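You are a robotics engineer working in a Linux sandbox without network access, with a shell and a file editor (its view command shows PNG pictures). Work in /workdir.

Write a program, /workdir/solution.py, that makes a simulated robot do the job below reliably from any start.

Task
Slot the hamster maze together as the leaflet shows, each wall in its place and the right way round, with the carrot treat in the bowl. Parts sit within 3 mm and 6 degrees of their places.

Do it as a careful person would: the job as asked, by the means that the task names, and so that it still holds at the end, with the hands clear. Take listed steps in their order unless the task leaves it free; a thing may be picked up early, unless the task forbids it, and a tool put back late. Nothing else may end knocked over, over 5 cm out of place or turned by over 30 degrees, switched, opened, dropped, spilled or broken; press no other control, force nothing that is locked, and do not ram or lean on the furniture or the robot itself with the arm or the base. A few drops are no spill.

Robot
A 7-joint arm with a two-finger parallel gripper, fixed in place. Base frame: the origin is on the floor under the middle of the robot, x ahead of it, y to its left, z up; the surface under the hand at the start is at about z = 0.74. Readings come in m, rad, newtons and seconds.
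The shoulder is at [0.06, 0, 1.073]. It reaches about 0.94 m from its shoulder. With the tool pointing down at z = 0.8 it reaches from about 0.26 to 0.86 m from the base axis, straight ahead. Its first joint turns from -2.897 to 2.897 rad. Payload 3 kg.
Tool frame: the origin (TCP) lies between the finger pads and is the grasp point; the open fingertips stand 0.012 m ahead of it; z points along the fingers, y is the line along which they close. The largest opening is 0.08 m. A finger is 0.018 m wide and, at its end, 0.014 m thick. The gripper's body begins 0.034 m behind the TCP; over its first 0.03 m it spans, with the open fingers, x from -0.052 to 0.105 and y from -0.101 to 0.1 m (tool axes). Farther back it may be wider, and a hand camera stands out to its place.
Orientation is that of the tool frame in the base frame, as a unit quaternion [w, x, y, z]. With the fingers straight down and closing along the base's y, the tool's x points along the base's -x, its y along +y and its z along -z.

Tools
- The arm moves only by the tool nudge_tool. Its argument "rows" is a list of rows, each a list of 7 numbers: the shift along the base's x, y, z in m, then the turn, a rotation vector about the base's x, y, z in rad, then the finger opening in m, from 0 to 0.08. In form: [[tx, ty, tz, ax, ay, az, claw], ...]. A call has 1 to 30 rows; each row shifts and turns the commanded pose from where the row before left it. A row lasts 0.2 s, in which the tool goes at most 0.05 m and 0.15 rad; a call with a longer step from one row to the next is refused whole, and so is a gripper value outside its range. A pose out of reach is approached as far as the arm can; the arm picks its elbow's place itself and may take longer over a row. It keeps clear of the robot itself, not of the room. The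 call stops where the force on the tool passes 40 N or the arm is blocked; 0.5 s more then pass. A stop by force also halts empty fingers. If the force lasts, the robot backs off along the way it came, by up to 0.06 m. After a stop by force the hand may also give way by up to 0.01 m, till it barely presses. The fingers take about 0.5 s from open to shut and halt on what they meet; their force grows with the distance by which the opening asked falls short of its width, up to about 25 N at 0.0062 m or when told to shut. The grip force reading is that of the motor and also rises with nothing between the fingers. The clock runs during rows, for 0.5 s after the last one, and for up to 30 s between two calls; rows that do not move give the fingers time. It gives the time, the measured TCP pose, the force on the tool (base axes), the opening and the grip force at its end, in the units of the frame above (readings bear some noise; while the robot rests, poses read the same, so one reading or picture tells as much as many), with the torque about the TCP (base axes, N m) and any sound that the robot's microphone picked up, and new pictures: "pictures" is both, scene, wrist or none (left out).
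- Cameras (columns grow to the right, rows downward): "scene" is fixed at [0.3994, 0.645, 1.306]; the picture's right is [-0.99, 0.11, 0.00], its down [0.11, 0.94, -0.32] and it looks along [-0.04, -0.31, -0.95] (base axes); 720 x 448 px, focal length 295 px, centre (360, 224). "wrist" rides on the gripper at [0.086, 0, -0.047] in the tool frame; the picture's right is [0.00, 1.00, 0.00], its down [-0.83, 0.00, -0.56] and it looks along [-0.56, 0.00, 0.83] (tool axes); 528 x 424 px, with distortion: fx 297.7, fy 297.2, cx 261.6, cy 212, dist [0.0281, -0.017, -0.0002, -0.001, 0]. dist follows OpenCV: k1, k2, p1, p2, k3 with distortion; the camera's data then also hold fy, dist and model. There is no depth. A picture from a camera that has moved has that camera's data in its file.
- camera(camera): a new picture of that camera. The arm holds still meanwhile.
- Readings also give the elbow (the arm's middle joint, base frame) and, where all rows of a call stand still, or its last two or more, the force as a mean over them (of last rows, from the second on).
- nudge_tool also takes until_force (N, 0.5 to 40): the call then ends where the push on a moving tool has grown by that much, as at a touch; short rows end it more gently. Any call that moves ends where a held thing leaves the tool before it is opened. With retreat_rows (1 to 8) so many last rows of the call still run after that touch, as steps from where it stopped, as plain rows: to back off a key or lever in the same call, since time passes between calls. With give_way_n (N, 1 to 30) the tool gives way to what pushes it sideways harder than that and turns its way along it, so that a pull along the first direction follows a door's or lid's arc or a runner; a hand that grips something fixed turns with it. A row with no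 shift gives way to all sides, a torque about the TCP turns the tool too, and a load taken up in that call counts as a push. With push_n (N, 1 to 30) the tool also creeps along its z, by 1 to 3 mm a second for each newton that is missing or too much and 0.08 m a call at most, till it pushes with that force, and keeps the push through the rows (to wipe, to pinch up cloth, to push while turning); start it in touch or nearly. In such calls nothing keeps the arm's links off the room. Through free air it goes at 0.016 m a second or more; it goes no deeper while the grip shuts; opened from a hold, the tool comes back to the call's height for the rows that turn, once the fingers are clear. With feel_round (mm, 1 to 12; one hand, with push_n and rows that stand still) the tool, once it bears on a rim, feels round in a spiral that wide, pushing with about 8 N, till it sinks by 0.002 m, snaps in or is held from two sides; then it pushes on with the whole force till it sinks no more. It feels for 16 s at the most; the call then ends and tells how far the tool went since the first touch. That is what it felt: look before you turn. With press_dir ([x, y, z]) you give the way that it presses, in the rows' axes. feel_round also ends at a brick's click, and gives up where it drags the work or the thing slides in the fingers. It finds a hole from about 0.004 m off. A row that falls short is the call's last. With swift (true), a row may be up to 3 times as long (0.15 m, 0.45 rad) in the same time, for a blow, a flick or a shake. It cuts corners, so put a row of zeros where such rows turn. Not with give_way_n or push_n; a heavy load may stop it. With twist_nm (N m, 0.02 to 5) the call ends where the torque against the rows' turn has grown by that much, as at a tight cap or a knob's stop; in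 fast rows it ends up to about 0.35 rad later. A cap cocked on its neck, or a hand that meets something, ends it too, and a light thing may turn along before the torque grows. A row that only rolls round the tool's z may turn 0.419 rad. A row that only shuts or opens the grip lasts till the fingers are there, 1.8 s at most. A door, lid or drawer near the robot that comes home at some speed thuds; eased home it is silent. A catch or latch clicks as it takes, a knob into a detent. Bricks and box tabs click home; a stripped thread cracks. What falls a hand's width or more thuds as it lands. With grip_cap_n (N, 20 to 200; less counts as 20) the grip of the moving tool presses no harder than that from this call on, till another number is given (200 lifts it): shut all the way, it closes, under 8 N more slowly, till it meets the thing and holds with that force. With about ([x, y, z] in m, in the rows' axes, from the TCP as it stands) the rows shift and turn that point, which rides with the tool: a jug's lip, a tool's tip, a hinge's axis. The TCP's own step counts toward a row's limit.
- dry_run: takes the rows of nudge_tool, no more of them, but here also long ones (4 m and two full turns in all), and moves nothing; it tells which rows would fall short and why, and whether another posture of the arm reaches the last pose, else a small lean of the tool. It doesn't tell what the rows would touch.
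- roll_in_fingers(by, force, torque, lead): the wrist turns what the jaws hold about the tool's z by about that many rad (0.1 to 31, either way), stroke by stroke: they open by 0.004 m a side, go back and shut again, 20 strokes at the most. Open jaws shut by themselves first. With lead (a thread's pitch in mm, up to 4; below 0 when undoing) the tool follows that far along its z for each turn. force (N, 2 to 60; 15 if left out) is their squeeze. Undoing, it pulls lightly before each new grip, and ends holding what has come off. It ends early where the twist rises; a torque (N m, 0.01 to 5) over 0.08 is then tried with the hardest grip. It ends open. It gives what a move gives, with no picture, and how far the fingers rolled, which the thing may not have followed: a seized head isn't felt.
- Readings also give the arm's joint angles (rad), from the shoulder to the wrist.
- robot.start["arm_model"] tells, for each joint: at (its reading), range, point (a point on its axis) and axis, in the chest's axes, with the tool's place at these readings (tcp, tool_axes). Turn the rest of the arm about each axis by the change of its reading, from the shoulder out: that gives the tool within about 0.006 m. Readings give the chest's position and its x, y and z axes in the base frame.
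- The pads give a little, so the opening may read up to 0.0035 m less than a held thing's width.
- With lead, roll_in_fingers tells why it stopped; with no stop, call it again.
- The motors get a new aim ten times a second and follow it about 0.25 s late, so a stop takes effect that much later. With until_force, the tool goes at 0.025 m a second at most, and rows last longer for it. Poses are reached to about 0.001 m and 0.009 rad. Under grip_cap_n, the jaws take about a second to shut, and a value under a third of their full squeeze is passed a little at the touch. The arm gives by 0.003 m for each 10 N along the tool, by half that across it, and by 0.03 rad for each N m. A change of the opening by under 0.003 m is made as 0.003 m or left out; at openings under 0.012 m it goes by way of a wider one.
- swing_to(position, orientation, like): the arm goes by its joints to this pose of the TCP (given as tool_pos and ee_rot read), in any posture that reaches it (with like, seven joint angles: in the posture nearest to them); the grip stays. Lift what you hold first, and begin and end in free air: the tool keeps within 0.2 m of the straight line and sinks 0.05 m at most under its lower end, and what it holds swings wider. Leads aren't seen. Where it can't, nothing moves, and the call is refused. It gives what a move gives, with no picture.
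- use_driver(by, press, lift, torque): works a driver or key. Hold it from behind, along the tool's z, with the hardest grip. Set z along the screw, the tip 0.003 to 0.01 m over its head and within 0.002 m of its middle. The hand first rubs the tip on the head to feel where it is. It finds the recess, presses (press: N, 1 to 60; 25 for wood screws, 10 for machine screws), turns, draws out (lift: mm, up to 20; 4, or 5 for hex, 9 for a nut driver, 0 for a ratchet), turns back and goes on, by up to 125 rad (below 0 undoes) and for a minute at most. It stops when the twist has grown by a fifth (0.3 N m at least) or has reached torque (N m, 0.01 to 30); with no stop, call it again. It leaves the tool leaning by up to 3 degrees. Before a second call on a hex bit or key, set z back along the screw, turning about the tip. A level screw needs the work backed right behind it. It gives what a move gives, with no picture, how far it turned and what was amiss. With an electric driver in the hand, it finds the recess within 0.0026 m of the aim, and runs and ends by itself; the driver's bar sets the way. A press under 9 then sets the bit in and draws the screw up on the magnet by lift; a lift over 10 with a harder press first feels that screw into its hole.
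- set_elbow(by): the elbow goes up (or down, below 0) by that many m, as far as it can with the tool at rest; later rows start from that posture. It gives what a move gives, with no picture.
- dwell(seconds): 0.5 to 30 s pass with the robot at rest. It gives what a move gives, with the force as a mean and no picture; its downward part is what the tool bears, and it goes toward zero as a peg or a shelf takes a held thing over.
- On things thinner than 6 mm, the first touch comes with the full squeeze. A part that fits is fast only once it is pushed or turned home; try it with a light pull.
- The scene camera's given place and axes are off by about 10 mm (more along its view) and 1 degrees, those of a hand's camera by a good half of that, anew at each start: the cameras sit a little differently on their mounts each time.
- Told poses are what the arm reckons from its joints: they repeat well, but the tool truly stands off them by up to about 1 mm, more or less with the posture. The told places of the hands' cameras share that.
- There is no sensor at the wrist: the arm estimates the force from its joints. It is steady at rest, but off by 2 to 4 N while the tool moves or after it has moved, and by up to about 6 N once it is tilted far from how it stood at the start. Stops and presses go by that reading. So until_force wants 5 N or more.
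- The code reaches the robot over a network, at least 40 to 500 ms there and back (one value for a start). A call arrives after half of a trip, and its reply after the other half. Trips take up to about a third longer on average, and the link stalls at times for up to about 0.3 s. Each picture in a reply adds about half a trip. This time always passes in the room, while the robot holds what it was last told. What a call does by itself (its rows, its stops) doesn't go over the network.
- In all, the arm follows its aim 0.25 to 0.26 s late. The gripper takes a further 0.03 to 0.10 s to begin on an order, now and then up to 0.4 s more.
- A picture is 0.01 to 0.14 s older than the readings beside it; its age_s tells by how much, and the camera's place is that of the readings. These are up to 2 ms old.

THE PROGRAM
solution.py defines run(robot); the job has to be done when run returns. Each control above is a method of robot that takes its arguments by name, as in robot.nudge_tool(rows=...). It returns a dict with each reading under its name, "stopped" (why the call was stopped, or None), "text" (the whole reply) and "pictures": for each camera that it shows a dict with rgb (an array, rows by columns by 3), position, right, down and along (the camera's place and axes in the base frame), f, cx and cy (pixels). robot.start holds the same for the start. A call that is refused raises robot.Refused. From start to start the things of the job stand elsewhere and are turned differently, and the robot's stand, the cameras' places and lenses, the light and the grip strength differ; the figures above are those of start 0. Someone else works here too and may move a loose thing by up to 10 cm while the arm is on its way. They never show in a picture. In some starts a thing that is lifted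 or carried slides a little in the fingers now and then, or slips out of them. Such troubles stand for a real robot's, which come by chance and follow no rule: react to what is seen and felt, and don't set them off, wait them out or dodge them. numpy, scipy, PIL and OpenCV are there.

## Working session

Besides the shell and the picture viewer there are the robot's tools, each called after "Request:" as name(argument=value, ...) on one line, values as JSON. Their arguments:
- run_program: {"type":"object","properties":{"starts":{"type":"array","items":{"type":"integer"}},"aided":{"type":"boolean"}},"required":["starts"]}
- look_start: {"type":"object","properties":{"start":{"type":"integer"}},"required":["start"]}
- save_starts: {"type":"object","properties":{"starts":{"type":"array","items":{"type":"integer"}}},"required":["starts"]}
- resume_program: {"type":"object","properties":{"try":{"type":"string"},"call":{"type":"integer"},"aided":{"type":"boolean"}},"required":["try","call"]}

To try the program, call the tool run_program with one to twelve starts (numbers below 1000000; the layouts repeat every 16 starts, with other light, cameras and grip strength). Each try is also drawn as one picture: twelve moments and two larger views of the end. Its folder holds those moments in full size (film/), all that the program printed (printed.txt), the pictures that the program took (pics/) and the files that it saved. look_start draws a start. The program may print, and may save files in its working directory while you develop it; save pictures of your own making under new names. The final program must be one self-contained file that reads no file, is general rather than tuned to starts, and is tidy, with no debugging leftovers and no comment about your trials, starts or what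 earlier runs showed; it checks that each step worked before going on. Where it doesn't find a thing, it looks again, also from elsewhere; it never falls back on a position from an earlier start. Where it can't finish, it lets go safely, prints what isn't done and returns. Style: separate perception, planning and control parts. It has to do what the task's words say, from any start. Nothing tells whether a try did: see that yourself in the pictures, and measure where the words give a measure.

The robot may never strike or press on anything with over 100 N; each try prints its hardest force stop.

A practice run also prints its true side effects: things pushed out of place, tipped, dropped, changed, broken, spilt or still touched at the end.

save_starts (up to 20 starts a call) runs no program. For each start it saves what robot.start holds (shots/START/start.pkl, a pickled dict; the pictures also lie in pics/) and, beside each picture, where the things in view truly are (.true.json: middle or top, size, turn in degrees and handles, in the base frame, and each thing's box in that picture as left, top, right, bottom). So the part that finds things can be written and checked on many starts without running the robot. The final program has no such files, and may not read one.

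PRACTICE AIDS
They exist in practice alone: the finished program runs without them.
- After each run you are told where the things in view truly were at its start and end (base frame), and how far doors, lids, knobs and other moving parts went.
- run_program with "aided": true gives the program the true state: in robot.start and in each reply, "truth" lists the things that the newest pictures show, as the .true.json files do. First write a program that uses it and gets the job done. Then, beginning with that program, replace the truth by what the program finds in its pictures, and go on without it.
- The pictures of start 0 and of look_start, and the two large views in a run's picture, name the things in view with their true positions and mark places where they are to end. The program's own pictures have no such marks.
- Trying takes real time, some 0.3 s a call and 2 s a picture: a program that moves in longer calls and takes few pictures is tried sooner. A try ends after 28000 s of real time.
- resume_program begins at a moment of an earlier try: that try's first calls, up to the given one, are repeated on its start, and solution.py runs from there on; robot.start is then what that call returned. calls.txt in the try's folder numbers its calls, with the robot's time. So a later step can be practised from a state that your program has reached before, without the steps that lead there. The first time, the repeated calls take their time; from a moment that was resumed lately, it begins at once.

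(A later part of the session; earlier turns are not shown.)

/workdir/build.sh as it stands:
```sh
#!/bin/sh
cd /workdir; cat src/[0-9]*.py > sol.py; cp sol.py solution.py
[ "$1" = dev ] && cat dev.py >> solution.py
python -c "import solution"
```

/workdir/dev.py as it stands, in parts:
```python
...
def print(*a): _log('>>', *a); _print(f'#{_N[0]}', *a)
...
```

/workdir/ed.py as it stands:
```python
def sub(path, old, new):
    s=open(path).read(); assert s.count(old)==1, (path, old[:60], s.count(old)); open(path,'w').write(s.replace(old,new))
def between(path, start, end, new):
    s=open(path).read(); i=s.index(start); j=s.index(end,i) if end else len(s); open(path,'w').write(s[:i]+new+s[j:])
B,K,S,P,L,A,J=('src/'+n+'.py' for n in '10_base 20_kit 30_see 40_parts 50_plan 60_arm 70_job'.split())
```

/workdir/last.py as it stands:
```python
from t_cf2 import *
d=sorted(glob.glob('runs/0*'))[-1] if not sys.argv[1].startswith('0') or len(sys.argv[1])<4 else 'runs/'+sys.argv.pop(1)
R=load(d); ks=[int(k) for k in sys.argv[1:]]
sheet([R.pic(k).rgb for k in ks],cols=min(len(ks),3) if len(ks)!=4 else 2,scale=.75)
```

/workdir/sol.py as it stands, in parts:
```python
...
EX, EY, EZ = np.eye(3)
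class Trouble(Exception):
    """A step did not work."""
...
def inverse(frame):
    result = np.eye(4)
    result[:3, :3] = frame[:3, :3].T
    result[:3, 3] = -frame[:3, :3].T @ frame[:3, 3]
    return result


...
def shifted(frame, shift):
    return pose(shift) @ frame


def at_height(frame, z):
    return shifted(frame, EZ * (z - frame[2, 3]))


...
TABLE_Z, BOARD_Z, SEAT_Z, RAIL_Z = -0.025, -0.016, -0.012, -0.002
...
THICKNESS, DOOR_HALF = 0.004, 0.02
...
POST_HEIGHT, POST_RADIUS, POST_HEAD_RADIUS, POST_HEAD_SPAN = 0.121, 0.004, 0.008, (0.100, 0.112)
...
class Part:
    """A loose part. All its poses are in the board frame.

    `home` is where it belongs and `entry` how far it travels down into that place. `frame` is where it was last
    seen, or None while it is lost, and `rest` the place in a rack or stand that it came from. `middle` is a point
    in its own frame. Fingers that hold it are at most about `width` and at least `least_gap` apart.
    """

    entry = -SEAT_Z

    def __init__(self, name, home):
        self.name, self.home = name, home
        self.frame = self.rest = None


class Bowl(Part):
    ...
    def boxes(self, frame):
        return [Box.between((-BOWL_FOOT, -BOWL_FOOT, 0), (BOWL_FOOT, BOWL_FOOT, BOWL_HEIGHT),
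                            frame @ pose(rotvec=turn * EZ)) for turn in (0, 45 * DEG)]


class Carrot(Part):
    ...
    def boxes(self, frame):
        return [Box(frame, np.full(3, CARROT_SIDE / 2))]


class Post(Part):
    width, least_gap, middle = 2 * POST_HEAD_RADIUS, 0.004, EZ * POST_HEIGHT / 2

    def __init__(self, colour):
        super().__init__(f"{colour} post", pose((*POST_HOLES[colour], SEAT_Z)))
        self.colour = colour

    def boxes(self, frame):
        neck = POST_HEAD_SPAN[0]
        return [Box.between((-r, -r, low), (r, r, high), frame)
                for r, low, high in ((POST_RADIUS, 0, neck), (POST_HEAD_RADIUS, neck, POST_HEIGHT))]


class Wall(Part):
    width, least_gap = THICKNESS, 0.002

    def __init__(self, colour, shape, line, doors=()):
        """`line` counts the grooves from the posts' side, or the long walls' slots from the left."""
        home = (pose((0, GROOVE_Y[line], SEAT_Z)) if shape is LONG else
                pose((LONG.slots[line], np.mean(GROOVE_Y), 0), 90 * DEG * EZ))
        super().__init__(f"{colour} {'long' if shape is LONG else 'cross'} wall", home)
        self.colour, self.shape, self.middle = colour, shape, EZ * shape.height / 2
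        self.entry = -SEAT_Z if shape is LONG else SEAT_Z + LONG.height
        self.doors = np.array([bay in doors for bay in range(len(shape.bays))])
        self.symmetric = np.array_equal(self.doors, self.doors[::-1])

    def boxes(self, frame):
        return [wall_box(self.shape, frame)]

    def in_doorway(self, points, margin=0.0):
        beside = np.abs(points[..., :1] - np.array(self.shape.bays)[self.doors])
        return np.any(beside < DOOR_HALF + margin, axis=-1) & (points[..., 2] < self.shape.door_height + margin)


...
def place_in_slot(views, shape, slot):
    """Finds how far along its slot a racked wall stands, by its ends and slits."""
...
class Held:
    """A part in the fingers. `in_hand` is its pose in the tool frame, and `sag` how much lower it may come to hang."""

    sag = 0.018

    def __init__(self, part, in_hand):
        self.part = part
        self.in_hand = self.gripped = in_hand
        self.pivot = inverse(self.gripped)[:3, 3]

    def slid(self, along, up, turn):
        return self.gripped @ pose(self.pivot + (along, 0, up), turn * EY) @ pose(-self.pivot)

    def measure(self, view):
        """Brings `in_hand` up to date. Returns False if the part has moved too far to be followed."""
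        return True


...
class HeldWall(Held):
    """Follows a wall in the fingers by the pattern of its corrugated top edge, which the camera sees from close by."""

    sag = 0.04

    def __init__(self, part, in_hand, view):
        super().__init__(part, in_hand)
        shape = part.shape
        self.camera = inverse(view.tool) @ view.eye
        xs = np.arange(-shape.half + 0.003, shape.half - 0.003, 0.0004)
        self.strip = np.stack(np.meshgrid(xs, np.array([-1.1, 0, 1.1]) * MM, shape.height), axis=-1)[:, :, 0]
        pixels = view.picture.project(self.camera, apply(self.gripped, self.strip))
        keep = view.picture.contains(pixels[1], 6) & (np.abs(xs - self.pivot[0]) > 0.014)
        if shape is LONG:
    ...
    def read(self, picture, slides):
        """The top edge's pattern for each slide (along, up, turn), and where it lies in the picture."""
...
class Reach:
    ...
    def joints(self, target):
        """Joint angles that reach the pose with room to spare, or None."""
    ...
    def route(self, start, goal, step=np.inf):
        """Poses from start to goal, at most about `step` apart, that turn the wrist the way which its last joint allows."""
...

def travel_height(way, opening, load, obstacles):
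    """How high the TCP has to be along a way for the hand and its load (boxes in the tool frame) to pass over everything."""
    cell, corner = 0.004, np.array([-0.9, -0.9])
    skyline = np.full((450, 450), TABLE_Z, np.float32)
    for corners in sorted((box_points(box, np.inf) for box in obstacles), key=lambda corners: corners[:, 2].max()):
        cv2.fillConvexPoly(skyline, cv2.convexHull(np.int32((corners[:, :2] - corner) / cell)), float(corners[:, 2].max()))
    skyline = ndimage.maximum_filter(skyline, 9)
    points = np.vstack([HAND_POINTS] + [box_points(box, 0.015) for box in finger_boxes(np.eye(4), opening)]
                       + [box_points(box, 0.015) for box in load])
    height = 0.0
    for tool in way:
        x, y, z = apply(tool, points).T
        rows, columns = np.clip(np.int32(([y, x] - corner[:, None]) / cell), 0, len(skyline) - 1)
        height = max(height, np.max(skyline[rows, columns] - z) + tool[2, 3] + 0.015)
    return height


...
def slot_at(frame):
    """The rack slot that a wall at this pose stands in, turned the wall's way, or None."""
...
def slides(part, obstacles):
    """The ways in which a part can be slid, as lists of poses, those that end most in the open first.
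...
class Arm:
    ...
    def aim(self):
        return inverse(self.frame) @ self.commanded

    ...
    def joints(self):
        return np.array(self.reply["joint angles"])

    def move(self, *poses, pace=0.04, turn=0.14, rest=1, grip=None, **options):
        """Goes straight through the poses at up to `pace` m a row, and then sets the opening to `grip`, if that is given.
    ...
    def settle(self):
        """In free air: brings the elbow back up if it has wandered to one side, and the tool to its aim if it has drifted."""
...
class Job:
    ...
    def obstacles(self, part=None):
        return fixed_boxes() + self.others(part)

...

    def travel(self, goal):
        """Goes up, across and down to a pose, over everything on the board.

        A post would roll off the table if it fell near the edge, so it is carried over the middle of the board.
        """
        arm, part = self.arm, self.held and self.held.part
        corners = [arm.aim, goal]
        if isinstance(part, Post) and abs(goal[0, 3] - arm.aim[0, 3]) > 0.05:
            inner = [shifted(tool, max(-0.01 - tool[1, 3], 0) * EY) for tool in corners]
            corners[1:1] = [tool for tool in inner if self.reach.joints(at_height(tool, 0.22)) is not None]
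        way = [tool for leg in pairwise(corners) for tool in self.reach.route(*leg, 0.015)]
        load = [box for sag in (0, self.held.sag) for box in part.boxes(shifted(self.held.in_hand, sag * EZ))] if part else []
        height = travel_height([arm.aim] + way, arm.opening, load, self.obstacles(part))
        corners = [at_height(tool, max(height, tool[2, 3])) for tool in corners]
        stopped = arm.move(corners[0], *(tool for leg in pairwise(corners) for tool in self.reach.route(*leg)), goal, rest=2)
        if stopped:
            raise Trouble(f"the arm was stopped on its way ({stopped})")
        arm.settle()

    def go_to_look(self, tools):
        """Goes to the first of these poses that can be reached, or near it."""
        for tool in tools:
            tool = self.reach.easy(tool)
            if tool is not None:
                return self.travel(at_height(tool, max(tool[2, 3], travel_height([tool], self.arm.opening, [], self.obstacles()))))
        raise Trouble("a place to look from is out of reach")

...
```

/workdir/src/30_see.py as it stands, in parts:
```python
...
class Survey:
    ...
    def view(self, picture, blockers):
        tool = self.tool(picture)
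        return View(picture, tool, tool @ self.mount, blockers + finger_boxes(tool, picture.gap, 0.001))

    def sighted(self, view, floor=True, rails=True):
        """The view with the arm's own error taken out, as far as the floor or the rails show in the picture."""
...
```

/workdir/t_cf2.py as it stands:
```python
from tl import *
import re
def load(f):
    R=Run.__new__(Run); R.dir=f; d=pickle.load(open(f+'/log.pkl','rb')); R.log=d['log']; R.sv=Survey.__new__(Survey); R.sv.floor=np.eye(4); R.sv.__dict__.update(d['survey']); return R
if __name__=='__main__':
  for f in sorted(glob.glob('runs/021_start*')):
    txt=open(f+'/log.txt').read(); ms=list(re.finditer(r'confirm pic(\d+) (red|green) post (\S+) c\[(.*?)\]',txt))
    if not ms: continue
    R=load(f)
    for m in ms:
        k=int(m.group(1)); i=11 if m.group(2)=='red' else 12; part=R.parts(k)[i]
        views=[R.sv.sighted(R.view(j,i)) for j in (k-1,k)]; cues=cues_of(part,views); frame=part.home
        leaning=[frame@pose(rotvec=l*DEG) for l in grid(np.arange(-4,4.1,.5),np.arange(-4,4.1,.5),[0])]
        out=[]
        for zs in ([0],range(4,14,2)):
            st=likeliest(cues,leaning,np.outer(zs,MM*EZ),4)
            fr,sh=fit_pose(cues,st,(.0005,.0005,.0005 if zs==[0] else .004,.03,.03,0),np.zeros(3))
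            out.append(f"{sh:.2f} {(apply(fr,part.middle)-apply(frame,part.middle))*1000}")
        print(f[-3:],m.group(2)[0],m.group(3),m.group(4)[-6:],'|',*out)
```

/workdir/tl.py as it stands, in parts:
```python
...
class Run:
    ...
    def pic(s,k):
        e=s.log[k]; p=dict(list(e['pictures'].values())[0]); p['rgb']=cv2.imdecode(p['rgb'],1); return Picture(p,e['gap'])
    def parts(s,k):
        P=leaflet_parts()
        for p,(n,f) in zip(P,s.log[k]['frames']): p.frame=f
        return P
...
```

View /workdir/v/a.png

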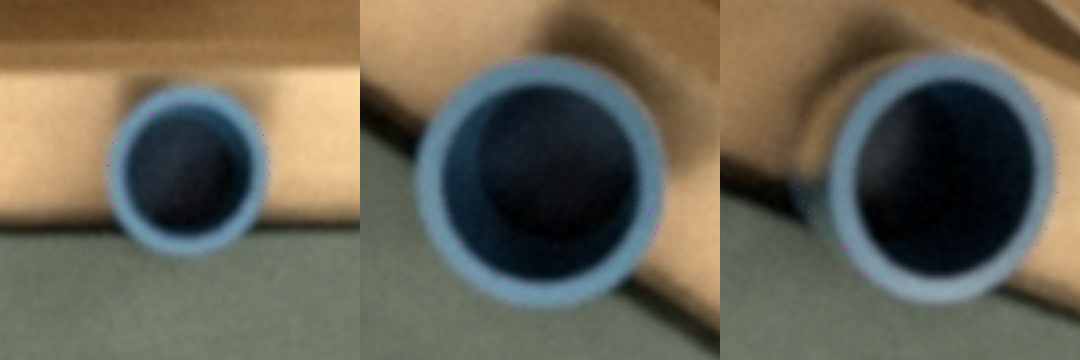

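```bash
cd /workdir; cat > e.py <<'EOF'
from ed import *
sub(L, '''def travel_height(way, opening, load, obstacles):
    """How high the TCP has to be along a way for the hand and its load (boxes in the tool frame) to pass over everything."""''',
'''def travel_heights(way, opening, load, obstacles):
    """How high the TCP has to be at each pose of a way for the hand and its load (boxes in the tool frame) to pass over everything."""''')
sub(L, '''    height = 0.0
    for tool in way:''', '''    heights = []
    for tool in way:''')
sub(L, '''        height = max(height, np.max(skyline[rows, columns] - z) + tool[2, 3] + 0.015)
    return height''', '''        heights.append(np.max(skyline[rows, columns] - z) + tool[2, 3] + 0.015)
    return np.array(heights)''')
between(J, '    def travel(self, goal):', '    def go_to_look', '''    def travel(self, goal):
        """Goes up, across and down to a pose, over everything on the board.

        Small parts would roll off the table if they fell far or near its edge. So the bowl and the carrot are
        carried low, and a post over the middle of the board.
        """
        arm, part = self.arm, self.held and self.held.part
        corners = [arm.aim, goal]
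        if isinstance(part, Post) and abs(goal[0, 3] - arm.aim[0, 3]) > 0.05:
            inner = [shifted(tool, max(-0.01 - tool[1, 3], 0) * EY) for tool in corners]
            corners[1:1] = [tool for tool in inner if self.reach.joints(at_height(tool, 0.22)) is not None]
        way = [arm.aim] + [tool for leg in pairwise(corners) for tool in self.reach.route(*leg, 0.015)]
        load = [box for sag in (0, self.held.sag) for box in part.boxes(shifted(self.held.in_hand, sag * EZ))] if part else []
        heights = travel_heights(way, arm.opening, load, self.obstacles(part))
        if isinstance(part, (Bowl, Carrot)):
            way = [at_height(tool, z) for tool, z in zip(way, ndimage.maximum_filter1d(heights, 5))]
        else:
            corners = [at_height(tool, max(heights.max(), tool[2, 3])) for tool in corners]
            way = [corners[0]] + [tool for leg in pairwise(corners) for tool in self.reach.route(*leg)]
        if stopped := arm.move(*way, goal, rest=2):
            raise Trouble(f"the arm was stopped on its way ({stopped})")
        arm.settle()

''')
sub(J, '''                return self.travel(at_height(tool, max(tool[2, 3], travel_height([tool], self.arm.opening, [], self.obstacles()))))''',
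'''                least, = travel_heights([tool], self.arm.opening, [], self.obstacles())
                return self.travel(at_height(tool, max(tool[2, 3], least)))''')
sub(P, '''    """A part in the fingers. `in_hand` is its pose in the tool frame, and `sag` how much lower it may come to hang."""

    sag = 0.018

    def __init__(self, part, in_hand):
        self.part = part
''', '''    """A part in the fingers. `in_hand` is its pose in the tool frame, and `sag` the room to leave under it in case it slides."""

    def __init__(self, part, in_hand):
        self.part, self.sag = part, part.sag
''')
sub(P, '''    sag = 0.04

''', '')
sub(K, '''    in its own frame. Fingers that hold it are at most about `width` and at least `least_gap` apart.
    """

    entry = -SEAT_Z
''', '''    in its own frame. Fingers that hold it are at most about `width` and at least `least_gap` apart, and it may
    slide down in them by about `sag`.
    """

    entry, sag = -SEAT_Z, 0.003
''')
sub(K, '''    width, least_gap, middle = 2 * POST_HEAD_RADIUS, 0.004, EZ * POST_HEIGHT / 2''', '''    width, least_gap, middle, sag = 2 * POST_HEAD_RADIUS, 0.004, EZ * POST_HEIGHT / 2, 0.018''')
sub(K, '''    width, least_gap = THICKNESS, 0.002''', '''    width, least_gap, sag = THICKNESS, 0.002, 0.04''')
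EOF
python e.py; ./build.sh dev; grep -n "travel_height(" src/*.py; sed -n '/== brown cross/,/== pink/p' runs/042_start127/log.txt | cut -c1-190 | sed -E 's/ q3 [-0-9.]+//; s/nudge //; s/ +/ /g' | head -120
```

```text
== brown cross wall (call 209)
 take c[365. -16.5 19. ] yaw 90.0 roll 0.0 pitch -0.0 hold [ 0. 0. 50.] lean -0 
 #210 t360 at[364.8 -17.1 75.1] off[-0.2 -0.6 -0.9] [0.1 0.1 0.2] F[-0.6 0.7 1.2] gap 24.1 
 #211 t363 at[364.4 -17. 34.1] off[-0.6 -0.5 0.1] [0.1 0.1 0.1] F[-0.1 -0.1 0.8] gap 24.1 
 #212 t364 at[365.5 -17.3 34.2] off[ 0.5 -0.8 0.2] [-0. -0.1 -0.1] F[ 2.5 -0.6 0.3] gap 3.9 
 #214 t365 at[363.9 -16.9 49.2] off[-1.1 -0.4 0.2] [0.1 0.1 0.2] F[-0.1 0.8 -0.6] gap 3.9 
 #215 t370 at[-120.6 10.9 169.2] off[-0.6 -0.1 -0.5] [ 0. -0. 0.2] F[ 1.5 0.6 -0.2] gap 3.9 
 #216 set_e t372 at[-120.6 10.9 169.2] off[-0.6 -0.1 -0.5] [ 0. -0. 0.2] F[0.8 0.6 0.2] gap 3.9 out of reach, approached as far as the arm can: row 1
 pic76 measure 0.93 True slid [ 0.2 0. -0. ] [0. 0.1 0. ]
 sight c[-121. 11.1 154.1] yaw 90.3 roll 0.0 pitch 0.1 
 #218 t375 at[-119.8 10.4 124.2] off[-0.7 -0.4 -0.4] [-0.1 0.2 0.4] F[0.2 2.1 0.5] gap 3.9 
 pic77 measure 0.88 True slid [0. 0. 0.] [0. 0. 0.]
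 sight c[-120.1 11. 108.8] yaw 90.3 roll 0.1 pitch 0.0 
 #220 t377 at[-119.8 10.4 124.3] off[-0.8 -0.4 -0.4] [-0.1 0.1 0.2] F[0.1 2.3 0.4] gap 3.9 
 pic78 measure 0.89 True slid [0. 0. 0.] [0. 0. 0.]
 sight c[-120. 10.6 109.1] yaw 89.8 roll 0.0 pitch 0.1 
 #222 t378 at[-119.8 10.4 124.3] off[-0.8 -0.8 -0.3] [-0.3 0.2 -0. ] F[-0. 2.3 0.3] gap 3.9 
 #223 t381 at[-120. 11.2 84.4] off[-0.9 0. 26.7] [-0.2 0.1 -0. ] F[0.4 2.4 0.7] gap 3.9 TOUCH
 pic79 measure 0.83 True slid [ 0.2 0. -0. ] [0. 0.2 0. ]
 sight c[-120.3 11.9 69.2] yaw 89.7 roll 0.0 pitch 0.2 
 rises [34.6 33.9]
 #225 t384 at[-119.5 11.5 84.3] off[ 0.4 0.3 -0.1] [ 0.1 -0. 0.1] F[-0.4 1.4 5.6] gap 3.9 
 #226 t385 at[-119.7 11.6 84.3] off[-0.2 0.1 26.6] [ 0. -0. 0.] F[-0. 1.6 1.9] gap 3.9 TOUCH
 pic80 measure 0.83 True slid [0.2 0. 0. ] [0. 0.3 0. ]
 sight c[-120.1 12.4 69.1] yaw 89.9 roll 0.0 pitch 0.2 
 rises [34.4 33.8]
 #228 t388 at[-119.8 10.8 128.5] off[-0. -0.7 -0. ] [ 0. -0. 0.] F[ 0.1 -0.2 -1. ] gap 3.9 
 pic81 measure 0.89 True slid [ 0.3 0. -0. ] [0. 0.3 0. ]
 sight c[-120.2 11.3 113.1] yaw 89.9 roll 0.0 pitch 0.1 
 #230 t390 at[-119.8 10.8 123.6] off[-0.3 -0.4 -0.9] [-0.1 0. -0.1] F[-0.3 0.1 0.1] gap 3.9 
 pic82 measure 0.89 True slid [ 0.3 0. -0. ] [0. 0.3 0. ]
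 sight c[-120.3 11.2 108.5] yaw 89.9 roll 0.0 pitch 0.2 
 #232 t391 at[-119.1 10.2 124.7] off[ 0.1 -0.7 -0.2] [ 0. -0.2 0.3] F[-0.4 0.6 0.5] gap 3.9 
 pic83 measure 0.87 True slid [ 0.3 0. -0. ] [0. 0.3 0. ]
 sight c[-119.5 10.9 109.4] yaw 90.4 roll -0.3 pitch -0.2 
 #234 t393 at[-119. 10.2 124.6] off[ 0.7 -0.8 0.1] [0.1 0.2 0.2] F[-0.7 1.1 1.1] gap 3.9 
 #235 t396 at[-120.2 10.9 84.5] off[-0.6 -0.1 26.8] [0.1 0.2 0.2] F[0.1 1.3 1.8] gap 3.9 TOUCH
 pic84 measure 0.83 True slid [ 0.4 0. -0. ] [0. 0.5 0. ]
 sight c[-120.6 11.5 69.4] yaw 89.9 roll 0.4 pitch 0.1 
 rises [34.5 34.2]
 #237 t399 at[-120.1 10.4 84.4] off[ 0.1 -0.6 -0.1] [-0.1 -0.1 0. ] F[-0.1 0.7 4.7] gap 3.9 
 #238 t400 at[-120.2 10.9 84.4] off[-0.1 0.5 26.7] [ 0.1 0.1 -0. ] F[0.1 1.6 1.8] gap 3.9 TOUCH
 pic85 measure 0.83 True slid [0.6 0. 0. ] [0. 0.7 0. ]
 sight c[-120.5 11.4 69.2] yaw 89.9 roll 0.4 pitch 0.3 
 rises [34.7 33.7]
 #240 t402 at[-120.2 10.1 128.5] off[-0. -0.7 -0.2] [0. 0. 0.] F[-1. 1.7 -0.4] gap 3.9 
 pic86 measure 0.90 True slid [ 0.6 0. -0. ] [0. 0.7 0. ]
 sight c[-120.4 10.5 113.3] yaw 89.9 roll 0.4 pitch 0.2 
 #242 t404 at[-119.8 10.6 124.4] off[ 0.7 -0.7 -0. ] [-0.3 -0.3 -0.2] F[-0.6 1.1 0.7] gap 3.9 
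 pic87 measure 0.89 True slid [ 0.6 0. -0. ] [0. 0.7 0. ]
 sight c[-120. 11.3 109.3] yaw 89.9 roll -0.3 pitch 0.2 
 #244 t406 at[-121.2 10.7 124.2] off[-0. -0.2 0.1] [-0.1 -0.2 -0.3] F[0.4 0.5 0.6] gap 3.9 
 pic88 measure 0.90 True slid [ 0.8 0. -0. ] [0. 0.8 0. ]
 sight c[-121.5 11.1 109.2] yaw 89.9 roll 0.1 pitch -0.0 
 #246 t408 at[-120.2 10. 124.2] off[ 0.2 -0.8 0.2] [-0. -0.1 -0.4] F[0.5 0.6 0.8] gap 3.9 
 #247 t411 at[-119.6 10.7 84.3] off[ 0.7 -0. 26.6] [-0.2 -0.2 0.1] F[0.1 1.9 1.7] gap 3.9 TOUCH
 pic89 measure 0.82 True slid [ 0.7 0. -0. ] [0. 0.8 0. ]
 sight c[-120.3 11.6 69.3] yaw 90.4 roll 0.1 pitch 0.1 
 rises [34.4 34.2]
 #249 t413 at[-119.8 10.7 84.2] off[-0.2 -0.1 -0.1] [-0. -0.1 -0.1] F[0.8 2. 5.1] gap 3.9 
 #250 t415 at[-119.7 11.4 84.5] off[ 0.1 0.8 26.8] [0. 0.1 0. ] F[0.6 1.8 1.7] gap 3.9 TOUCH
 pic90 measure 0.82 True slid [ 0.9 0. -0. ] [0. 1. 0.]
 sight c[-120.4 12. 69.1] yaw 90.3 roll 0.1 pitch 0.3 
 rises [34.6 33.7]
 #252 t417 at[-120.2 9.9 128.3] off[-0.5 -1.6 -0.5] [ 0.1 -0. 0.1] F[-0.4 0.8 0. ] gap 3.9 
 pic91 measure 0.89 True slid [ 0.9 0. -0. ] [0. 1. 0.]
 sight c[-120.8 10.4 113.3] yaw 90.4 roll 0.1 pitch 0.2 
 #254 t419 at[-118.6 10.4 123.9] off[-0.3 -1.7 -0.6] [-0.1 0.1 -0. ] F[-0.7 0.6 -0.3] gap 3.9 
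 pic92 measure 0.88 True slid [ 0.9 0. -0. ] [0. 1. 0.]
 sight c[-119. 10.9 108.9] yaw 89.9 roll 0.1 pitch 0.2 
 #256 t421 at[-118.9 11. 124. ] off[-0.4 -1. -0.6] [-0.1 -0.1 -0.1] F[-0.4 0.2 -0.1] gap 3.9 
 pic93 measure 0.88 True slid [ 0.9 0. -0. ] [0. 1. 0.]
 sight c[-119. 11.6 108.9] yaw 89.9 roll -0.3 pitch -0.1 
 #258 t422 at[-119.5 10.3 124.5] off[-0.8 -1.2 -0.1] [ 0.1 -0.3 -0.2] F[-0.4 0.1 0.4] gap 3.9 
 #259 t425 at[-119.2 11. 84.5] off[-0.5 -0.5 26.8] [ 0.1 -0.3 -0.2] F[0.3 0.4 1.9] gap 3.9 TOUCH
 pic94 measure 0.83 True slid [ 1.2 0. -0. ] [0. 1.4 0. ]
 sight c[-119.8 11.7 69.2] yaw 89.9 roll -0.2 pitch 0.3 
 rises [34.7 33.7]
 #261 t428 at[-119.1 11.2 84.5] off[0.1 0.2 0. ] [ 0.1 0.2 -0.1] F[-0.4 0.6 5.7] gap 3.9 
 #262 t429 at[-119.1 10.5 84.4] off[-0. -0.7 26.7] [0. 0. 0.] F[0.5 1.5 2.6] gap 3.9 TOUCH
 pic95 measure 0.84 True slid [ 1.3 0. -0. ] [0. 1.5 0. ]
 sight c[-119.4 11.1 69.3] yaw 89.8 roll 0.1 pitch 0.4 
 rises [35.1 33.6]
 #264 t432 at[-119. 10.6 128.3] off[ 0.1 0.1 -0.5] [0. 0. 0.] F[ 0.3 1.6 -0.4] gap 3.9 
 pic96 measure 0.89 True slid [ 1.3 0. -0.1] [0. 1.5 0. ]
 sight c[-119.3 10.9 113.1] yaw 89.8 roll 0.1 pitch 0.4 
 #266 t434 at[-119.8 10.8 124.6] off[ 0.1 -0.6 -0.2] [-0.1 -0.1 0.3] F[0.4 0.3 0.3] gap 3.9 
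 pic97 measure 0.89 True slid [ 1.3 0. -0. ] [0. 1.5 0. ]
 sight c[-120.2 11.6 109.7] yaw 90.3 roll -0.2 pitch 0.1 
 #268 t435 at[-119.8 11.2 123.7] off[-0.2 -0.6 -0.4] [-0.2 -0.3 0.6] F[0.9 0.1 0.3] gap 3.9 
 pic98 measure 0.89 True slid [ 1.3 0. -0. ] [0. 1.5 0. ]
 sight c[-120.4 11.7 108.5] yaw 90.3 roll -0.2 pitch 0.1 
 #270 t437 at[-119. 11.5 123.8] off[ 0.2 -0.7 -0.8] [ 0.2 -0.1 0.3] F[0.6 0.5 0.9] gap 3.9 
 #271 t440 at[-119.1 12.6 84.3] off[ 0.1 0.5 26.6] [ 0.2 -0.1 0.3] F[0.1 0.4 2.6] gap 3.9 TOUCH
 pic99 measure 0.84 True slid [ 2. 0. -0.2] [0. 2.2 0. ]
 sight c[-119.5 13. 69.2] yaw 89.8 roll 0.2 pitch 0.4 
 rises [34.9 33.4]
 #273 t443 at[-119.2 12.4 84.3] off[-0.1 -0.2 -0. ] [-0.1 0.1 0. ] F[-0.3 0.7 5. ] gap 3.9 
 #274 t444 at[-119.4 12.4 84.3] off[-0.2 -0.1 26.7] [-0.1 -0.1 -0. ] F[-0.2 1.5 3.4] gap 3.9 TOUCH
 pic100 measure 0.84 True slid [ 1.8 0. -0.1] [0. 2.1 0. ]
 sight c[-120.1 13.3 69.2] yaw 89.8 roll 0.3 pitch 0.4 
 rises [35. 33.4]
 #276 t447 at[-119.2 12.1 128.5] off[ 0.2 -0.2 -0.4] [ 0. 0. -0.] F[0.1 1.5 1. ] gap 3.9 
 pic101 measure 0.90 True slid [ 1.9 0. -0.1] [0. 2.1 0. ]
 sight c[-119.7 12.8 113.1] yaw 89.8 roll 0.3 pitch 0.5 
 #278 t448 at[-120. 8.9 124.2] off[-0.3 -0.5 -0.6] [-0.1 0. -0.2] F[0.8 1.4 0.5] gap 3.9 
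 pic102 measure 0.89 True slid [ 1.6 0. -0.1] [0. 2. 0.]
 sight c[-120.2 9.9 109.2] yaw 89.8 roll -0.0 pitch 0.0 
 #280 t450 at[-119.9 9. 124.2] off[-0.4 -0.6 -0.4] [-0.1 -0. 0.1] F[1.1 1.3 0.8] gap 3.9 
 pic103 measure 0.89 True slid [ 1.9 0. -0.1] [0. 2.1 0. ]
 sight c[-120.3 9.5 109.1] yaw 90.3 roll -0.0 pitch 0.1 
 #282 t452 at[-119.2 9.9 124.1] off[-0. -0.2 -0.4] [-0.3 -0. -0.2] F[0.7 1.4 0.7] gap 3.9 
 #283 t455 at[-119.3 10.7 84.2] off[-0.2 0.6 26.5] [-0.3 -0. -0.2] F[0.2 0.5 2.7] gap 3.9 TOUCH
 pic104 measure 0.84 True slid [ 1.8 0. -0.2] [0. 2.4 0. ]
 sight c[-119.8 11.3 69.2] yaw 89.8 roll 0.0 pitch 0.4 
 rises [34.8 33.6]
 #285 t458 at[-119.6 9.9 84.2] off[-0.3 -0.8 -0. ] [0. 0. 0.] F[0.6 0.9 3.9] gap 3.9 
 #286 t459 at[-119.8 10.5 84.5] off[-0.2 0.6 26.9] [0. 0. 0.] F[-0.2 1.2 3.1] gap 3.9 TOUCH
 pic105 measure 0.84 True slid [ 2. 0. -0.2] [0. 2.4 0. ]
 sight c[-120.3 11.3 69.2] yaw 89.8 roll -0.0 pitch 0.4 
```

```bash
cd /workdir; cat > lq.sh <<'EOF'
#!/bin/bash
# lq.sh try from to : compact log of one part (touches, rises, confirms)
sed -n "/== $2/,/== $3/p" runs/$1/log.txt | grep -E '^==|^>>|rises|confirm|take| rack|in slot|pressed|floor moved|found|locate|force|blocked|left the|heard' | sed -E 's/ q3 [-0-9.]+//; s/nudge //; s/ +/ /g' | cut -c1-150
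EOF
chmod +x lq.sh; ./lq.sh 042_start127 "blue long" "pink" | awk '{printf "%s%s", $0, (/rises/?";":"\n")}'; python last.py 042_start127 74 75 77 79 105 100
```

```text
== blue long wall (call 68)
 take c[-303. -39. 25.] yaw 0.0 roll 0.0 pitch -0.0 hold [40. 0. 62.] lean -0 
 rises [-0.5 -0.1]; confirm pic35 blue long wall 0.70 c[ 0.4 40. 29. ] yaw 0.0 roll 1.6 pitch 0.0 
== brown long wall (call 92)
 take c[-302.9 61. 25. ] yaw 0.0 roll 0.0 pitch -0.0 hold [ 0. 0. 62.] lean -0 
 rises [0.1 0.4]; confirm pic42 brown long wall 0.62 c[ 0.2 99.8 28.9] yaw -0.0 roll 1.6 pitch 0.0 
== green long wall (call 114)
 take c[-303. 11. 25.] yaw 0.0 roll 0.0 pitch -0.0 hold [ 0. 0. 62.] lean -0 
 rises [ 1.3 12.2]; rises [-0.2 11.3]; rises [-0.1 10.1]; rises [-0.3 0.5]; confirm pic52 green long wall 0.37 c[ -0.1 -78.6 28.8] yaw -0.2 roll -0.2 pitch 0.0 
== yellow long wall (call 144)
 take c[-302.9 111. 25. ] yaw 0.0 roll 0.0 pitch -0.0 hold [ 0. 0. 62.] lean -0 
 rises [-0.2 0.3]; confirm pic59 yellow long wall 0.61 c[ 0. -18.4 29. ] yaw 0.1 roll -0.0 pitch 0.0 
== white cross wall (call 165)
 take c[185. 16. 19.] yaw 90.0 roll 0.0 pitch -0.0 hold [-5. 0. 59.] lean -0 
 rises [-0.4 -0.5]; confirm pic67 white cross wall 0.68 c[-0.1 12.4 35.3] yaw 90.0 roll -0.3 pitch 0.0 
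== red cross wall (call 188)
 take c[320. 15.9 19. ] yaw 90.0 roll 0.0 pitch -0.0 hold [ 0. 0. 50.] lean -0 
 rises [-0.6 -1.4]; confirm pic74 red cross wall 0.73 c[-59.9 10.9 35. ] yaw 89.9 roll 0.3 pitch 0.0 
== brown cross wall (call 209)
 take c[365. -16.5 19. ] yaw 90.0 roll 0.0 pitch -0.0 hold [ 0. 0. 50.] lean -0 
 rises [34.6 33.9]; rises [34.4 33.8]; rises [34.5 34.2]; rises [34.7 33.7]; rises [34.4 34.2]; rises [34.6 33.7]; rises [34.7 33.7]; rises [35.1 33.6]; rises [34.9 33.4]; rises [35. 33.4]; rises [34.8 33.6]; rises [35. 33.5];>> brown cross wall: the brown cross wall does not go into its place
 rack
 rises [-0.1 -0.4]; in slot pic113 0.63 [320. 49.8 -16. ]
 take c[320. 49.8 19. ] yaw 90.0 roll 0.0 pitch -0.0 hold [ 0. 0. 50.] lean -0 
 rises [-0.5 -0.5]; confirm pic120 brown cross wall 0.61 c[-119.3 10.8 34.9] yaw 90.1 roll 0.7 pitch -0.0 
== brown cross wall (call 331)
 take c[230. 16. 19.] yaw 90.0 roll 0.0 pitch -0.0 hold [-5. 0. 50.] lean -0 
 rises [ 0.1 -0.1]; confirm pic126 brown cross wall 0.62 c[120.3 11.8 35.2] yaw 90.0 roll -0.1 pitch 0.0 
== pink cross wall (call 350)
```

View /workdir/v/a.png

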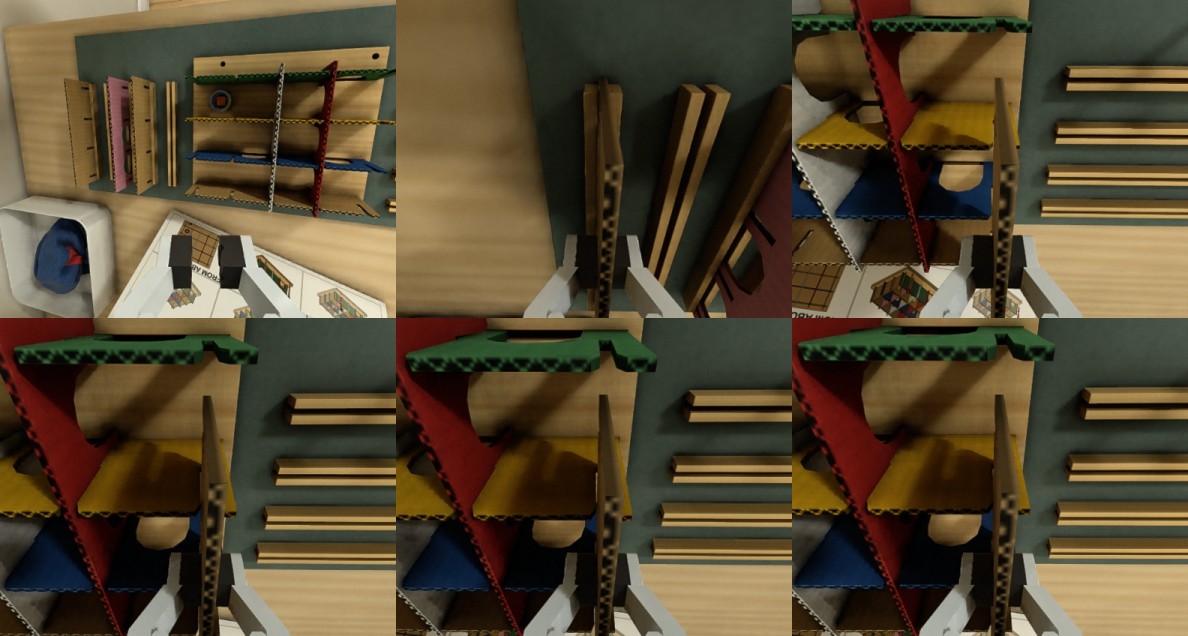

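```bash
cd /workdir; for d in runs/042_* runs/024_*; do [ -f $d/log.txt ] && echo -n "${d: -3} " && sed -n '1,/== bowl/p' $d/log.txt | grep 'in slot' | sed -E 's/ in slot pic[0-9]+ //; s/\[//; s/\]//' | awk '{ if (NR<=5) printf "%s:%+.1f ", $1, $3-16; else printf "%s:%+.1f ", $1, $2+303} END {print ""}'; done
```

```text
124 0.73:-0.1 0.60:-0.2 0.73:-0.2 0.20:-0.1 0.76:-0.2 0.61:+0.2 0.68:+0.2 0.60:+0.0 0.78:+0.1 
125 0.64:+0.0 0.55:+0.0 0.20:+0.0 0.60:+0.0 0.67:-0.2 0.50:+0.3 0.62:+0.2 0.54:+0.0 0.58:+0.2 
126 0.66:+0.0 0.59:+0.0 0.77:+0.0 0.29:-0.2 0.82:-0.1 0.64:+0.4 0.64:+0.3 0.67:+0.2 0.76:+0.3 
127 0.77:+0.0 0.60:-0.1 0.19:-32.5 0.75:+0.0 0.75:-0.1 0.72:+0.0 0.64:+0.1 0.73:+0.0 0.72:+0.1 
128 0.74:+0.0 0.60:-0.1 0.73:+0.0 0.20:-0.1 0.74:-0.1 0.70:-0.1 0.57:+0.1 0.69:-0.1 0.74:+0.0 
129 0.71:+0.0 0.61:+0.0 0.25:+0.0 0.74:+0.1 0.67:+0.0 0.80:+0.0 0.65:+0.1 0.72:+0.0 0.77:+0.1 
130 0.71:+0.0 0.50:-0.1 0.25:+0.0 0.73:+0.0 0.75:-0.1 0.80:+0.1 0.61:+0.2 0.67:+0.0 0.76:+0.2 
131 0.34:-4.1 0.24:-7.0 0.17:-2.9 0.29:+36.1 0.17:-11.5 0.27:-25.8 0.31:-12.3 0.16:+5.8 0.32:+7.1 
132 0.72:-0.1 0.54:-0.1 0.76:-0.1 0.20:+0.0 0.68:-0.1 0.73:+0.1 0.70:+0.1 0.69:+0.1 0.73:+0.1 
133 0.72:+0.0 0.54:+0.0 0.74:-0.1 0.20:+0.0 0.60:+0.0 0.68:-0.1 0.73:+0.0 0.66:+0.0 0.74:+0.0 
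134 0.74:-0.1 0.45:+0.0 0.55:-0.2 0.25:+0.1 0.68:-0.2 0.47:-0.2 0.55:+0.1 0.47:+0.1 0.54:-0.3 
135 0.74:+0.0 0.59:-0.1 0.20:-0.1 0.73:+0.0 0.77:-0.1 0.75:-0.1 0.66:-0.1 0.71:-0.1 0.76:-0.1 
112 0.77:+0.1 0.55:+0.0 0.61:+0.1 0.25:+0.0 0.62:+0.0 0.68:+0.1 0.64:+0.2 0.70:+0.1 0.71:+0.2 
113 0.78:+0.0 0.69:+0.0 0.71:-0.1 0.25:-0.1 0.77:-0.1 0.75:+0.1 0.72:+0.2 0.60:-0.1 0.75:+0.1 
114 0.76:-0.1 0.59:+0.0 0.25:+0.1 0.57:+0.0 0.64:-0.1 0.68:+0.2 0.63:+0.2 0.52:+0.2 0.71:+0.2 
115 0.63:+0.1 0.48:+0.0 0.19:+0.1 0.58:+0.0 0.62:+0.0 0.61:+0.2 0.63:+0.1 0.57:+0.1 0.59:-0.1 
116 0.75:+0.0 0.64:+0.0 0.71:+0.0 0.20:+0.0 0.73:-0.1 0.73:+0.0 0.62:+0.1 0.62:+0.0 0.78:+0.1 
117 0.72:+0.0 0.54:+0.1 0.24:+0.1 0.71:+0.0 0.72:-0.1 0.58:+0.0 0.55:+0.1 0.58:+0.1 0.75:+0.1 
118 0.72:-0.2 0.63:-0.3 0.72:-0.2 0.25:-0.3 0.69:-0.3 0.79:-0.5 0.65:-0.5 0.73:-0.6 0.75:-0.5 
119 0.74:-0.2 0.60:-0.1 0.68:-0.1 0.20:-0.1 0.70:-0.1 0.68:+0.1 0.64:+0.1 0.57:-0.1 0.75:+0.1 
120 0.79:+0.0 0.60:-0.1 0.77:+0.0 0.20:+0.0 0.78:-0.1 0.74:+0.0 0.65:+0.2 0.71:-0.1 0.81:+0.1 
121 0.71:-0.1 0.60:-0.2 0.61:-0.2 0.25:-0.2 0.69:-0.2 0.66:+0.0 0.66:+0.1 0.61:+0.1 0.74:+0.0 
122 0.71:+0.0 0.60:+0.0 0.25:+0.0 0.75:+0.0 0.77:-0.1 0.74:+0.0 0.67:+0.1 0.68:+0.0 0.74:+0.1 
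123 0.73:-0.1 0.60:-0.1 0.20:-0.1 0.79:+0.0 0.82:-0.1 0.67:+0.2 0.69:+0.2 0.71:+0.0 0.77:+0.2 
```

```bash
cd /workdir; cat > t_x.py <<'EOF'
from t_cf2 import *
for f in sorted(glob.glob('runs/042*')):
    txt=open(f+'/log.txt').read()
    if '== white' not in txt: continue
    R=load(f); m=re.search(r'== white.*?overview pics (\d+) (\d+)',txt,re.S); ks=[5,int(m.group(1)),int(m.group(2))]
    m=re.search(r'== blue.*?overview pics (\d+) (\d+)',txt,re.S); kl=[6,int(m.group(1)),int(m.group(2))]
    out=[]
    for kk,idx in ((ks,range(6,11)),(kl,range(2,6))):
        P=R.parts(kk[1])
        for i in idx:
            views=[]
            for k in kk:
                Q=R.parts(k); bl=[b for j,p in enumerate(Q) if p.frame is not None and j!=i for b in p.boxes(P[j].frame if j in idx else p.frame)]
                views.append(R.sv.sighted(R.sv.view(R.pic(k),bl)))
            slot=slot_at(P[i].frame); fr,sh=place_in_slot(views,P[i].shape,slot); fr2,sh2=place_in_slot(views[1:],P[i].shape,slot)
            out.append(f"{sh:.2f}:{(inverse(slot)@fr)[0,3]*1000:+.1f}/{(inverse(slot)@fr2)[0,3]*1000:+.1f}")
    print(f[-3:],*out)
EOF
python t_x.py
```

```text
124 0.69:-0.1/-0.1 0.58:-0.1/+0.2 0.67:-0.1/-0.1 0.58:-0.1/+0.0 0.60:-0.2/-0.1 0.55:+0.1/-0.1 0.67:+0.1/-0.2 0.67:+0.0/-0.1 0.72:-0.1/-0.3
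125 0.57:-0.1/-0.2 0.58:+0.1/+0.4 0.59:-0.0/+0.2 0.65:-0.1/-0.1 0.58:-0.2/-0.1 0.46:+0.0/-0.9 0.68:+0.1/+0.0 0.56:+0.1/-0.0 0.62:-0.2/-0.3
126 0.64:-0.0/-0.0 0.68:+0.1/+0.1 0.71:-0.0/-0.0 0.64:-0.1/-0.1 0.67:-0.1/-0.2 0.54:+0.1/-0.5 0.70:-0.0/-0.1 0.66:-0.1/-0.3 0.72:-0.0/-0.2
127 0.68:+0.0/+0.1 0.61:+0.1/+0.5 0.58:+0.3/+0.3 0.68:+0.0/+0.3 0.62:-0.1/+0.2 0.58:-0.0/-4.3 0.70:+0.0/+0.1 0.72:-0.1/-0.1 0.77:+0.1/+0.1
128 0.66:-0.1/-0.1 0.64:+0.0/+0.3 0.57:-0.0/-0.2 0.63:-0.0/+0.1 0.56:-0.1/-0.0 0.57:-0.1/-0.6 0.70:-0.1/-0.1 0.67:-0.1/-0.2 0.75:-0.0/-0.1
129 0.68:+0.0/+0.0 0.65:+0.1/-0.1 0.62:+0.0/+0.1 0.66:+0.1/+0.2 0.62:-0.0/+0.0 0.71:-0.0/-0.0 0.72:+0.1/+0.0 0.74:-0.0/-0.0 0.81:+0.1/+0.1
130 0.66:-0.2/-0.4 0.46:-1.7/-1.7 0.62:+0.0/-0.1 0.66:+0.0/-0.0 0.59:-0.1/-0.1 0.60:-0.0/-0.3 0.73:+0.2/+0.1 0.67:-0.1/-0.1 0.80:-0.0/-0.1
132 0.69:-0.1/-0.2 0.67:+0.1/+0.3 0.59:-0.1/-0.1 0.72:-0.0/+0.1 0.61:-0.1/+0.0 0.64:-0.1/-4.4 0.70:+0.0/-0.1 0.68:-0.0/+0.0 0.75:+0.1/+0.0
134 0.55:-0.1/-0.2 0.50:+0.3/+0.6 0.62:-0.2/-0.0 0.60:+0.1/-0.1 0.51:-0.1/+0.0 0.53:-0.2/-0.1 0.64:+0.1/-0.0 0.55:+0.0/-0.2 0.54:-0.4/-0.4
135 0.69:-0.0/-0.1 0.68:+0.0/+0.1 0.71:-0.1/-0.0 0.58:-0.0/-0.0 0.61:-0.1/+0.4 0.63:-0.2/-4.4 0.71:-0.2/-0.0 0.71:-0.2/-0.2 0.77:-0.1/-0.0
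```

```bash
cd /workdir; ./lq.sh 042_start130 "blue long" "white cross" | awk '{printf "%s%s", $0, (/rises/?";":"\n")}'
```

```text
== blue long wall (call 71)
 take c[-302.9 -39. 25. ] yaw 0.0 roll 0.0 pitch -0.0 hold [40. 0. 62.] lean -0 
 #81 t154 at[-263.3 -38.8 172. ] off[-302.2 -79.8 60.5] [-0.1 -0.1 -0. ] F[-1.7 -0.9 -0.4] gap 0.0 row 5: the held thing left the tool; the comm
>> blue long wall: it slipped out of the fingers
 in slot pic34 0.57 [-287.1 -39. -16. ]
 found pic34 c[-287.1 -39. 25. ] yaw 0.0 roll 0.0 pitch -0.0 
 take c[-287.1 -39. 25. ] yaw 0.0 roll 0.0 pitch -0.0 hold [30. 0. 62.] lean -0 
 #96 t186 at[-258.2 -34.9 49.3] off[-1.2 4.1 3.3] [ 0.4 0.1 -1.3] F[ 0.7 -0.6 0.4] gap 4.8 row 1: the force on the tool passed its limit
>> blue long wall: it slid in the fingers
 rack
>> blue long wall: no slot can be reached with the blue long wall
 floor moved [-0.4 3.2 0. ] [ 0. 0. -0.4]
 locate pic40 0.67 c[-0.2 88.2 1.8] yaw -1.3 roll -89.7 pitch -0.1
 found pic40 c[-0.2 88.2 1.8] yaw -1.3 roll -89.7 pitch -0.1 
 locate pic47 0.81 c[274.8 -60.3 56.3] yaw -179.9 roll -90.3 pitch 0.1
 rack
 rises [14.9 11.1]; rises [13.5 12.9]; rises [16.5 11.2]; rises [17.8 11.7]; rises [17.6 16.7]; rises [16.4 16. ]; rises [16.5 15.7];>> blue long wall: it met something on its way
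 rack
>> blue long wall: no slot can be reached with the blue long wall
 floor moved [-0.5 4.9 0. ] [ 0. 0. -0.6]
 locate pic69 0.66 c[-300.6 -39.6 25. ] yaw 179.3 roll 1.8 pitch 0.3
 found pic69 c[-300.6 -39.6 25. ] yaw 179.3 roll 1.8 pitch 0.3 
 take c[-300.6 -39.6 25. ] yaw 179.3 roll 1.8 pitch 0.3 hold [-40. 0. 62.] lean -0 
 rises [-0.4 -3.9]; confirm pic76 blue long wall 0.68 c[-0.2 44.8 28.9] yaw -0.5 roll 1.7 pitch 0.0 
== brown long wall (call 227)
 take c[-302.8 61. 25. ] yaw 0.0 roll 0.0 pitch -0.0 hold [ 0. 0. 62.] lean -0 
 rises [12.7 13.1]; rises [12.7 13.4]; rises [12.7 13.2]; rises [12.3 13.3]; rises [12.2 13.3]; rises [11.9 13.3]; rises [12.7 13.7]; rises [12.1 13.6]; rises [11.8 13.7]; rises [11.7 13.7]; rises [11.6 13.8]; rises [11.8 14.1];>> brown long wall: the brown long wall does not go into its place
 rack
 rises [-0.1 0.4]; floor moved [-0.7 -0.1 0. ] [0. 0. 0.1]
 in slot pic115 0.71 [-303.9 61. -16. ]
 take c[-303.9 61. 25. ] yaw 0.0 roll 0.0 pitch -0.0 hold [ 0. 0. 62.] lean -0 
 rises [0.2 0.9]; confirm pic122 brown long wall 0.72 c[ -1. 100.7 29.1] yaw 0.1 roll 0.3 pitch 0.0 
== green long wall (call 346)
 take c[-303. 11. 25.] yaw 0.0 roll 0.0 pitch -0.0 hold [ 0. 0. 62.] lean -0 
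 rises [-0.3 0.5]; confirm pic129 green long wall 0.59 c[ -1.2 -79.1 28.7] yaw -0.0 roll 0.1 pitch -0.1 
== yellow long wall (call 366)
 take c[-302.8 111. 25. ] yaw 0.0 roll 0.0 pitch -0.0 hold [ 0. 0. 62.] lean -0 
 rises [10.9 3.7]; rises [11.7 1. ]; rises [-0.4 1.4]; confirm pic137 yellow long wall 0.55 c[ -0.2 -20.2 28.7] yaw -0.0 roll 1.3 pitch -0.0 
== white cross wall (call 390)
```

```bash
cd /workdir; sed -n '/== blue long/,/== brown long/p' runs/042_start130/log.txt | sed -E 's/ q3 [-0-9.]+//; s/nudge //; s/ +/ /g' | cut -c1-150 | sed -n '20,52p'; python last.py 042_start130 32 33 34 35 36 37
```

```text
 overview pics 33 34
 in slot pic34 0.57 [-287.1 -39. -16. ]
 found pic34 c[-287.1 -39. 25. ] yaw 0.0 roll 0.0 pitch -0.0 
 take c[-287.1 -39. 25. ] yaw 0.0 roll 0.0 pitch -0.0 hold [30. 0. 62.] lean -0 
 #94 t182 at[-258. -38.4 87.7] off[-0.9 0.6 -0.3] [-0.1 0.1 -0.2] F[-0.8 -0.6 2.5] gap 24.0 
 #95 t185 at[-258.2 -37.9 45.9] off[-1.2 1.1 -0.1] [-0.1 0.1 -0.2] F[-1. 0.2 2.1] gap 24.0 
 #96 t186 at[-258.2 -34.9 49.3] off[-1.2 4.1 3.3] [ 0.4 0.1 -1.3] F[ 0.7 -0.6 0.4] gap 4.8 row 1: the force on the tool passed its limit
 #98 t188 at[-258.5 -34.8 64.1] off[-0.2 0.1 -0.2] [-0.1 0.1 -0.2] F[-0.9 0.4 -0.5] gap 3.8 
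 #99 t193 at[ 29.5 41.5 116.5] off[0.7 0.5 0.6] [ 0.1 0.2 -0. ] F[ 0.8 -0.6 1.8] gap 3.8 
 pic36 measure 0.74 False slid [0. 0. 0.] [0. 0. 0.]
>> blue long wall: it slid in the fingers
 rack
>> blue long wall: no slot can be reached with the blue long wall
 #101 t197 at[29.4 41.7 67.1] off[ 0.6 0.7 26.2] [ 0.1 0.2 -0. ] F[-0.6 0.9 1.6] gap 3.8 TOUCH
 #102 t199 at[29.3 41.8 66.9] off[-0.1 0.1 -0.2] [0. 0. 0.] F[-0.6 0.8 1.8] gap 13.1 
 #103 t200 at[ 29. 41.5 107.1] off[-0.4 -0.2 -0. ] [-0. -0. 0.] F[-0.1 -0.6 0.9] gap 13.1 
 #104 t202 at[ 29. 41.7 107.1] off[-0.4 -0. -0. ] [-0. -0. 0.] F[-0. -0.6 0.7] gap 33.0 
 #105 t204 at[ 28.6 41.3 159.8] off[-0.8 -0.4 -0.2] [-0. -0. -0.] F[ 0.4 -0.7 0.3] gap 33.0 
 #106 t208 at[-64.1 -68.4 300. ] off[-0.2 -0.5 -0.6] [0.1 0.1 0.2] F[-0.7 -1.9 0.9] gap 33.0 
 #108 t211 at[-237.9 38.2 308.1] off[ 0.6 0.1 -0.5] [-0.2 0.1 -0. ] F[-1. -1.5 1. ] gap 33.0 
 #109 set_e t213 at[-238.5 37.5 307.8] off[-0. -0.6 -0.8] [-0.3 0.2 -0. ] F[ 0.9 1.7 -0.5] gap 33.0 out of reach, approached as far as the arm can: ro
 floor moved [-0.4 3.2 0. ] [ 0. 0. -0.4]
 overview pics 37 38
 search pic38 c[ 3.2 91.7 0.2] yaw -1.9 roll -85.8 pitch 0.1
 #111 t222 at[-41.4 24.3 177.9] off[-0.1 -0.4 -0.8] [-0.4 -0. -0.1] F[ 0.7 1.6 -0.4] gap 33.0 
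 #113 t225 at[ 83.7 96.1 178.7] off[ 0.2 -0.7 0. ] [-0.1 0.1 0.1] F[-0.5 -0.6 1.5] gap 33.0 
 locate pic40 0.67 c[-0.2 88.2 1.8] yaw -1.3 roll -89.7 pitch -0.1
 found pic40 c[-0.2 88.2 1.8] yaw -1.3 roll -89.7 pitch -0.1 
 #115 t236 at[216.3 -69. 300.5] off[ 0.1 -1.1 -0.1] [-0. 0.2 0.4] F[1.8 1.4 1.8] gap 33.0 
 #117 t240 at[ 41.8 37.2 308.7] off[ 0.3 -0.9 0.1] [-0.2 0.3 -0. ] F[ 1. -1.3 0.9] gap 33.0 
 overview pics 41 42
 trestle [-0.1 68.1 17. ] [171.3 -1.9 54. ] hold[ 0.5 -15. 21. ] width 42 tilt 35 to c[275. -62. 56.] yaw 180.0 roll -90.0 pitch -0.0
 #119 t272 at[-0.3 67.1 56.3] off[-0.2 -1.1 -0.7] [ 0. -0.2 0.1] F[ 0.6 -0.6 0.4] gap 54.1 
```

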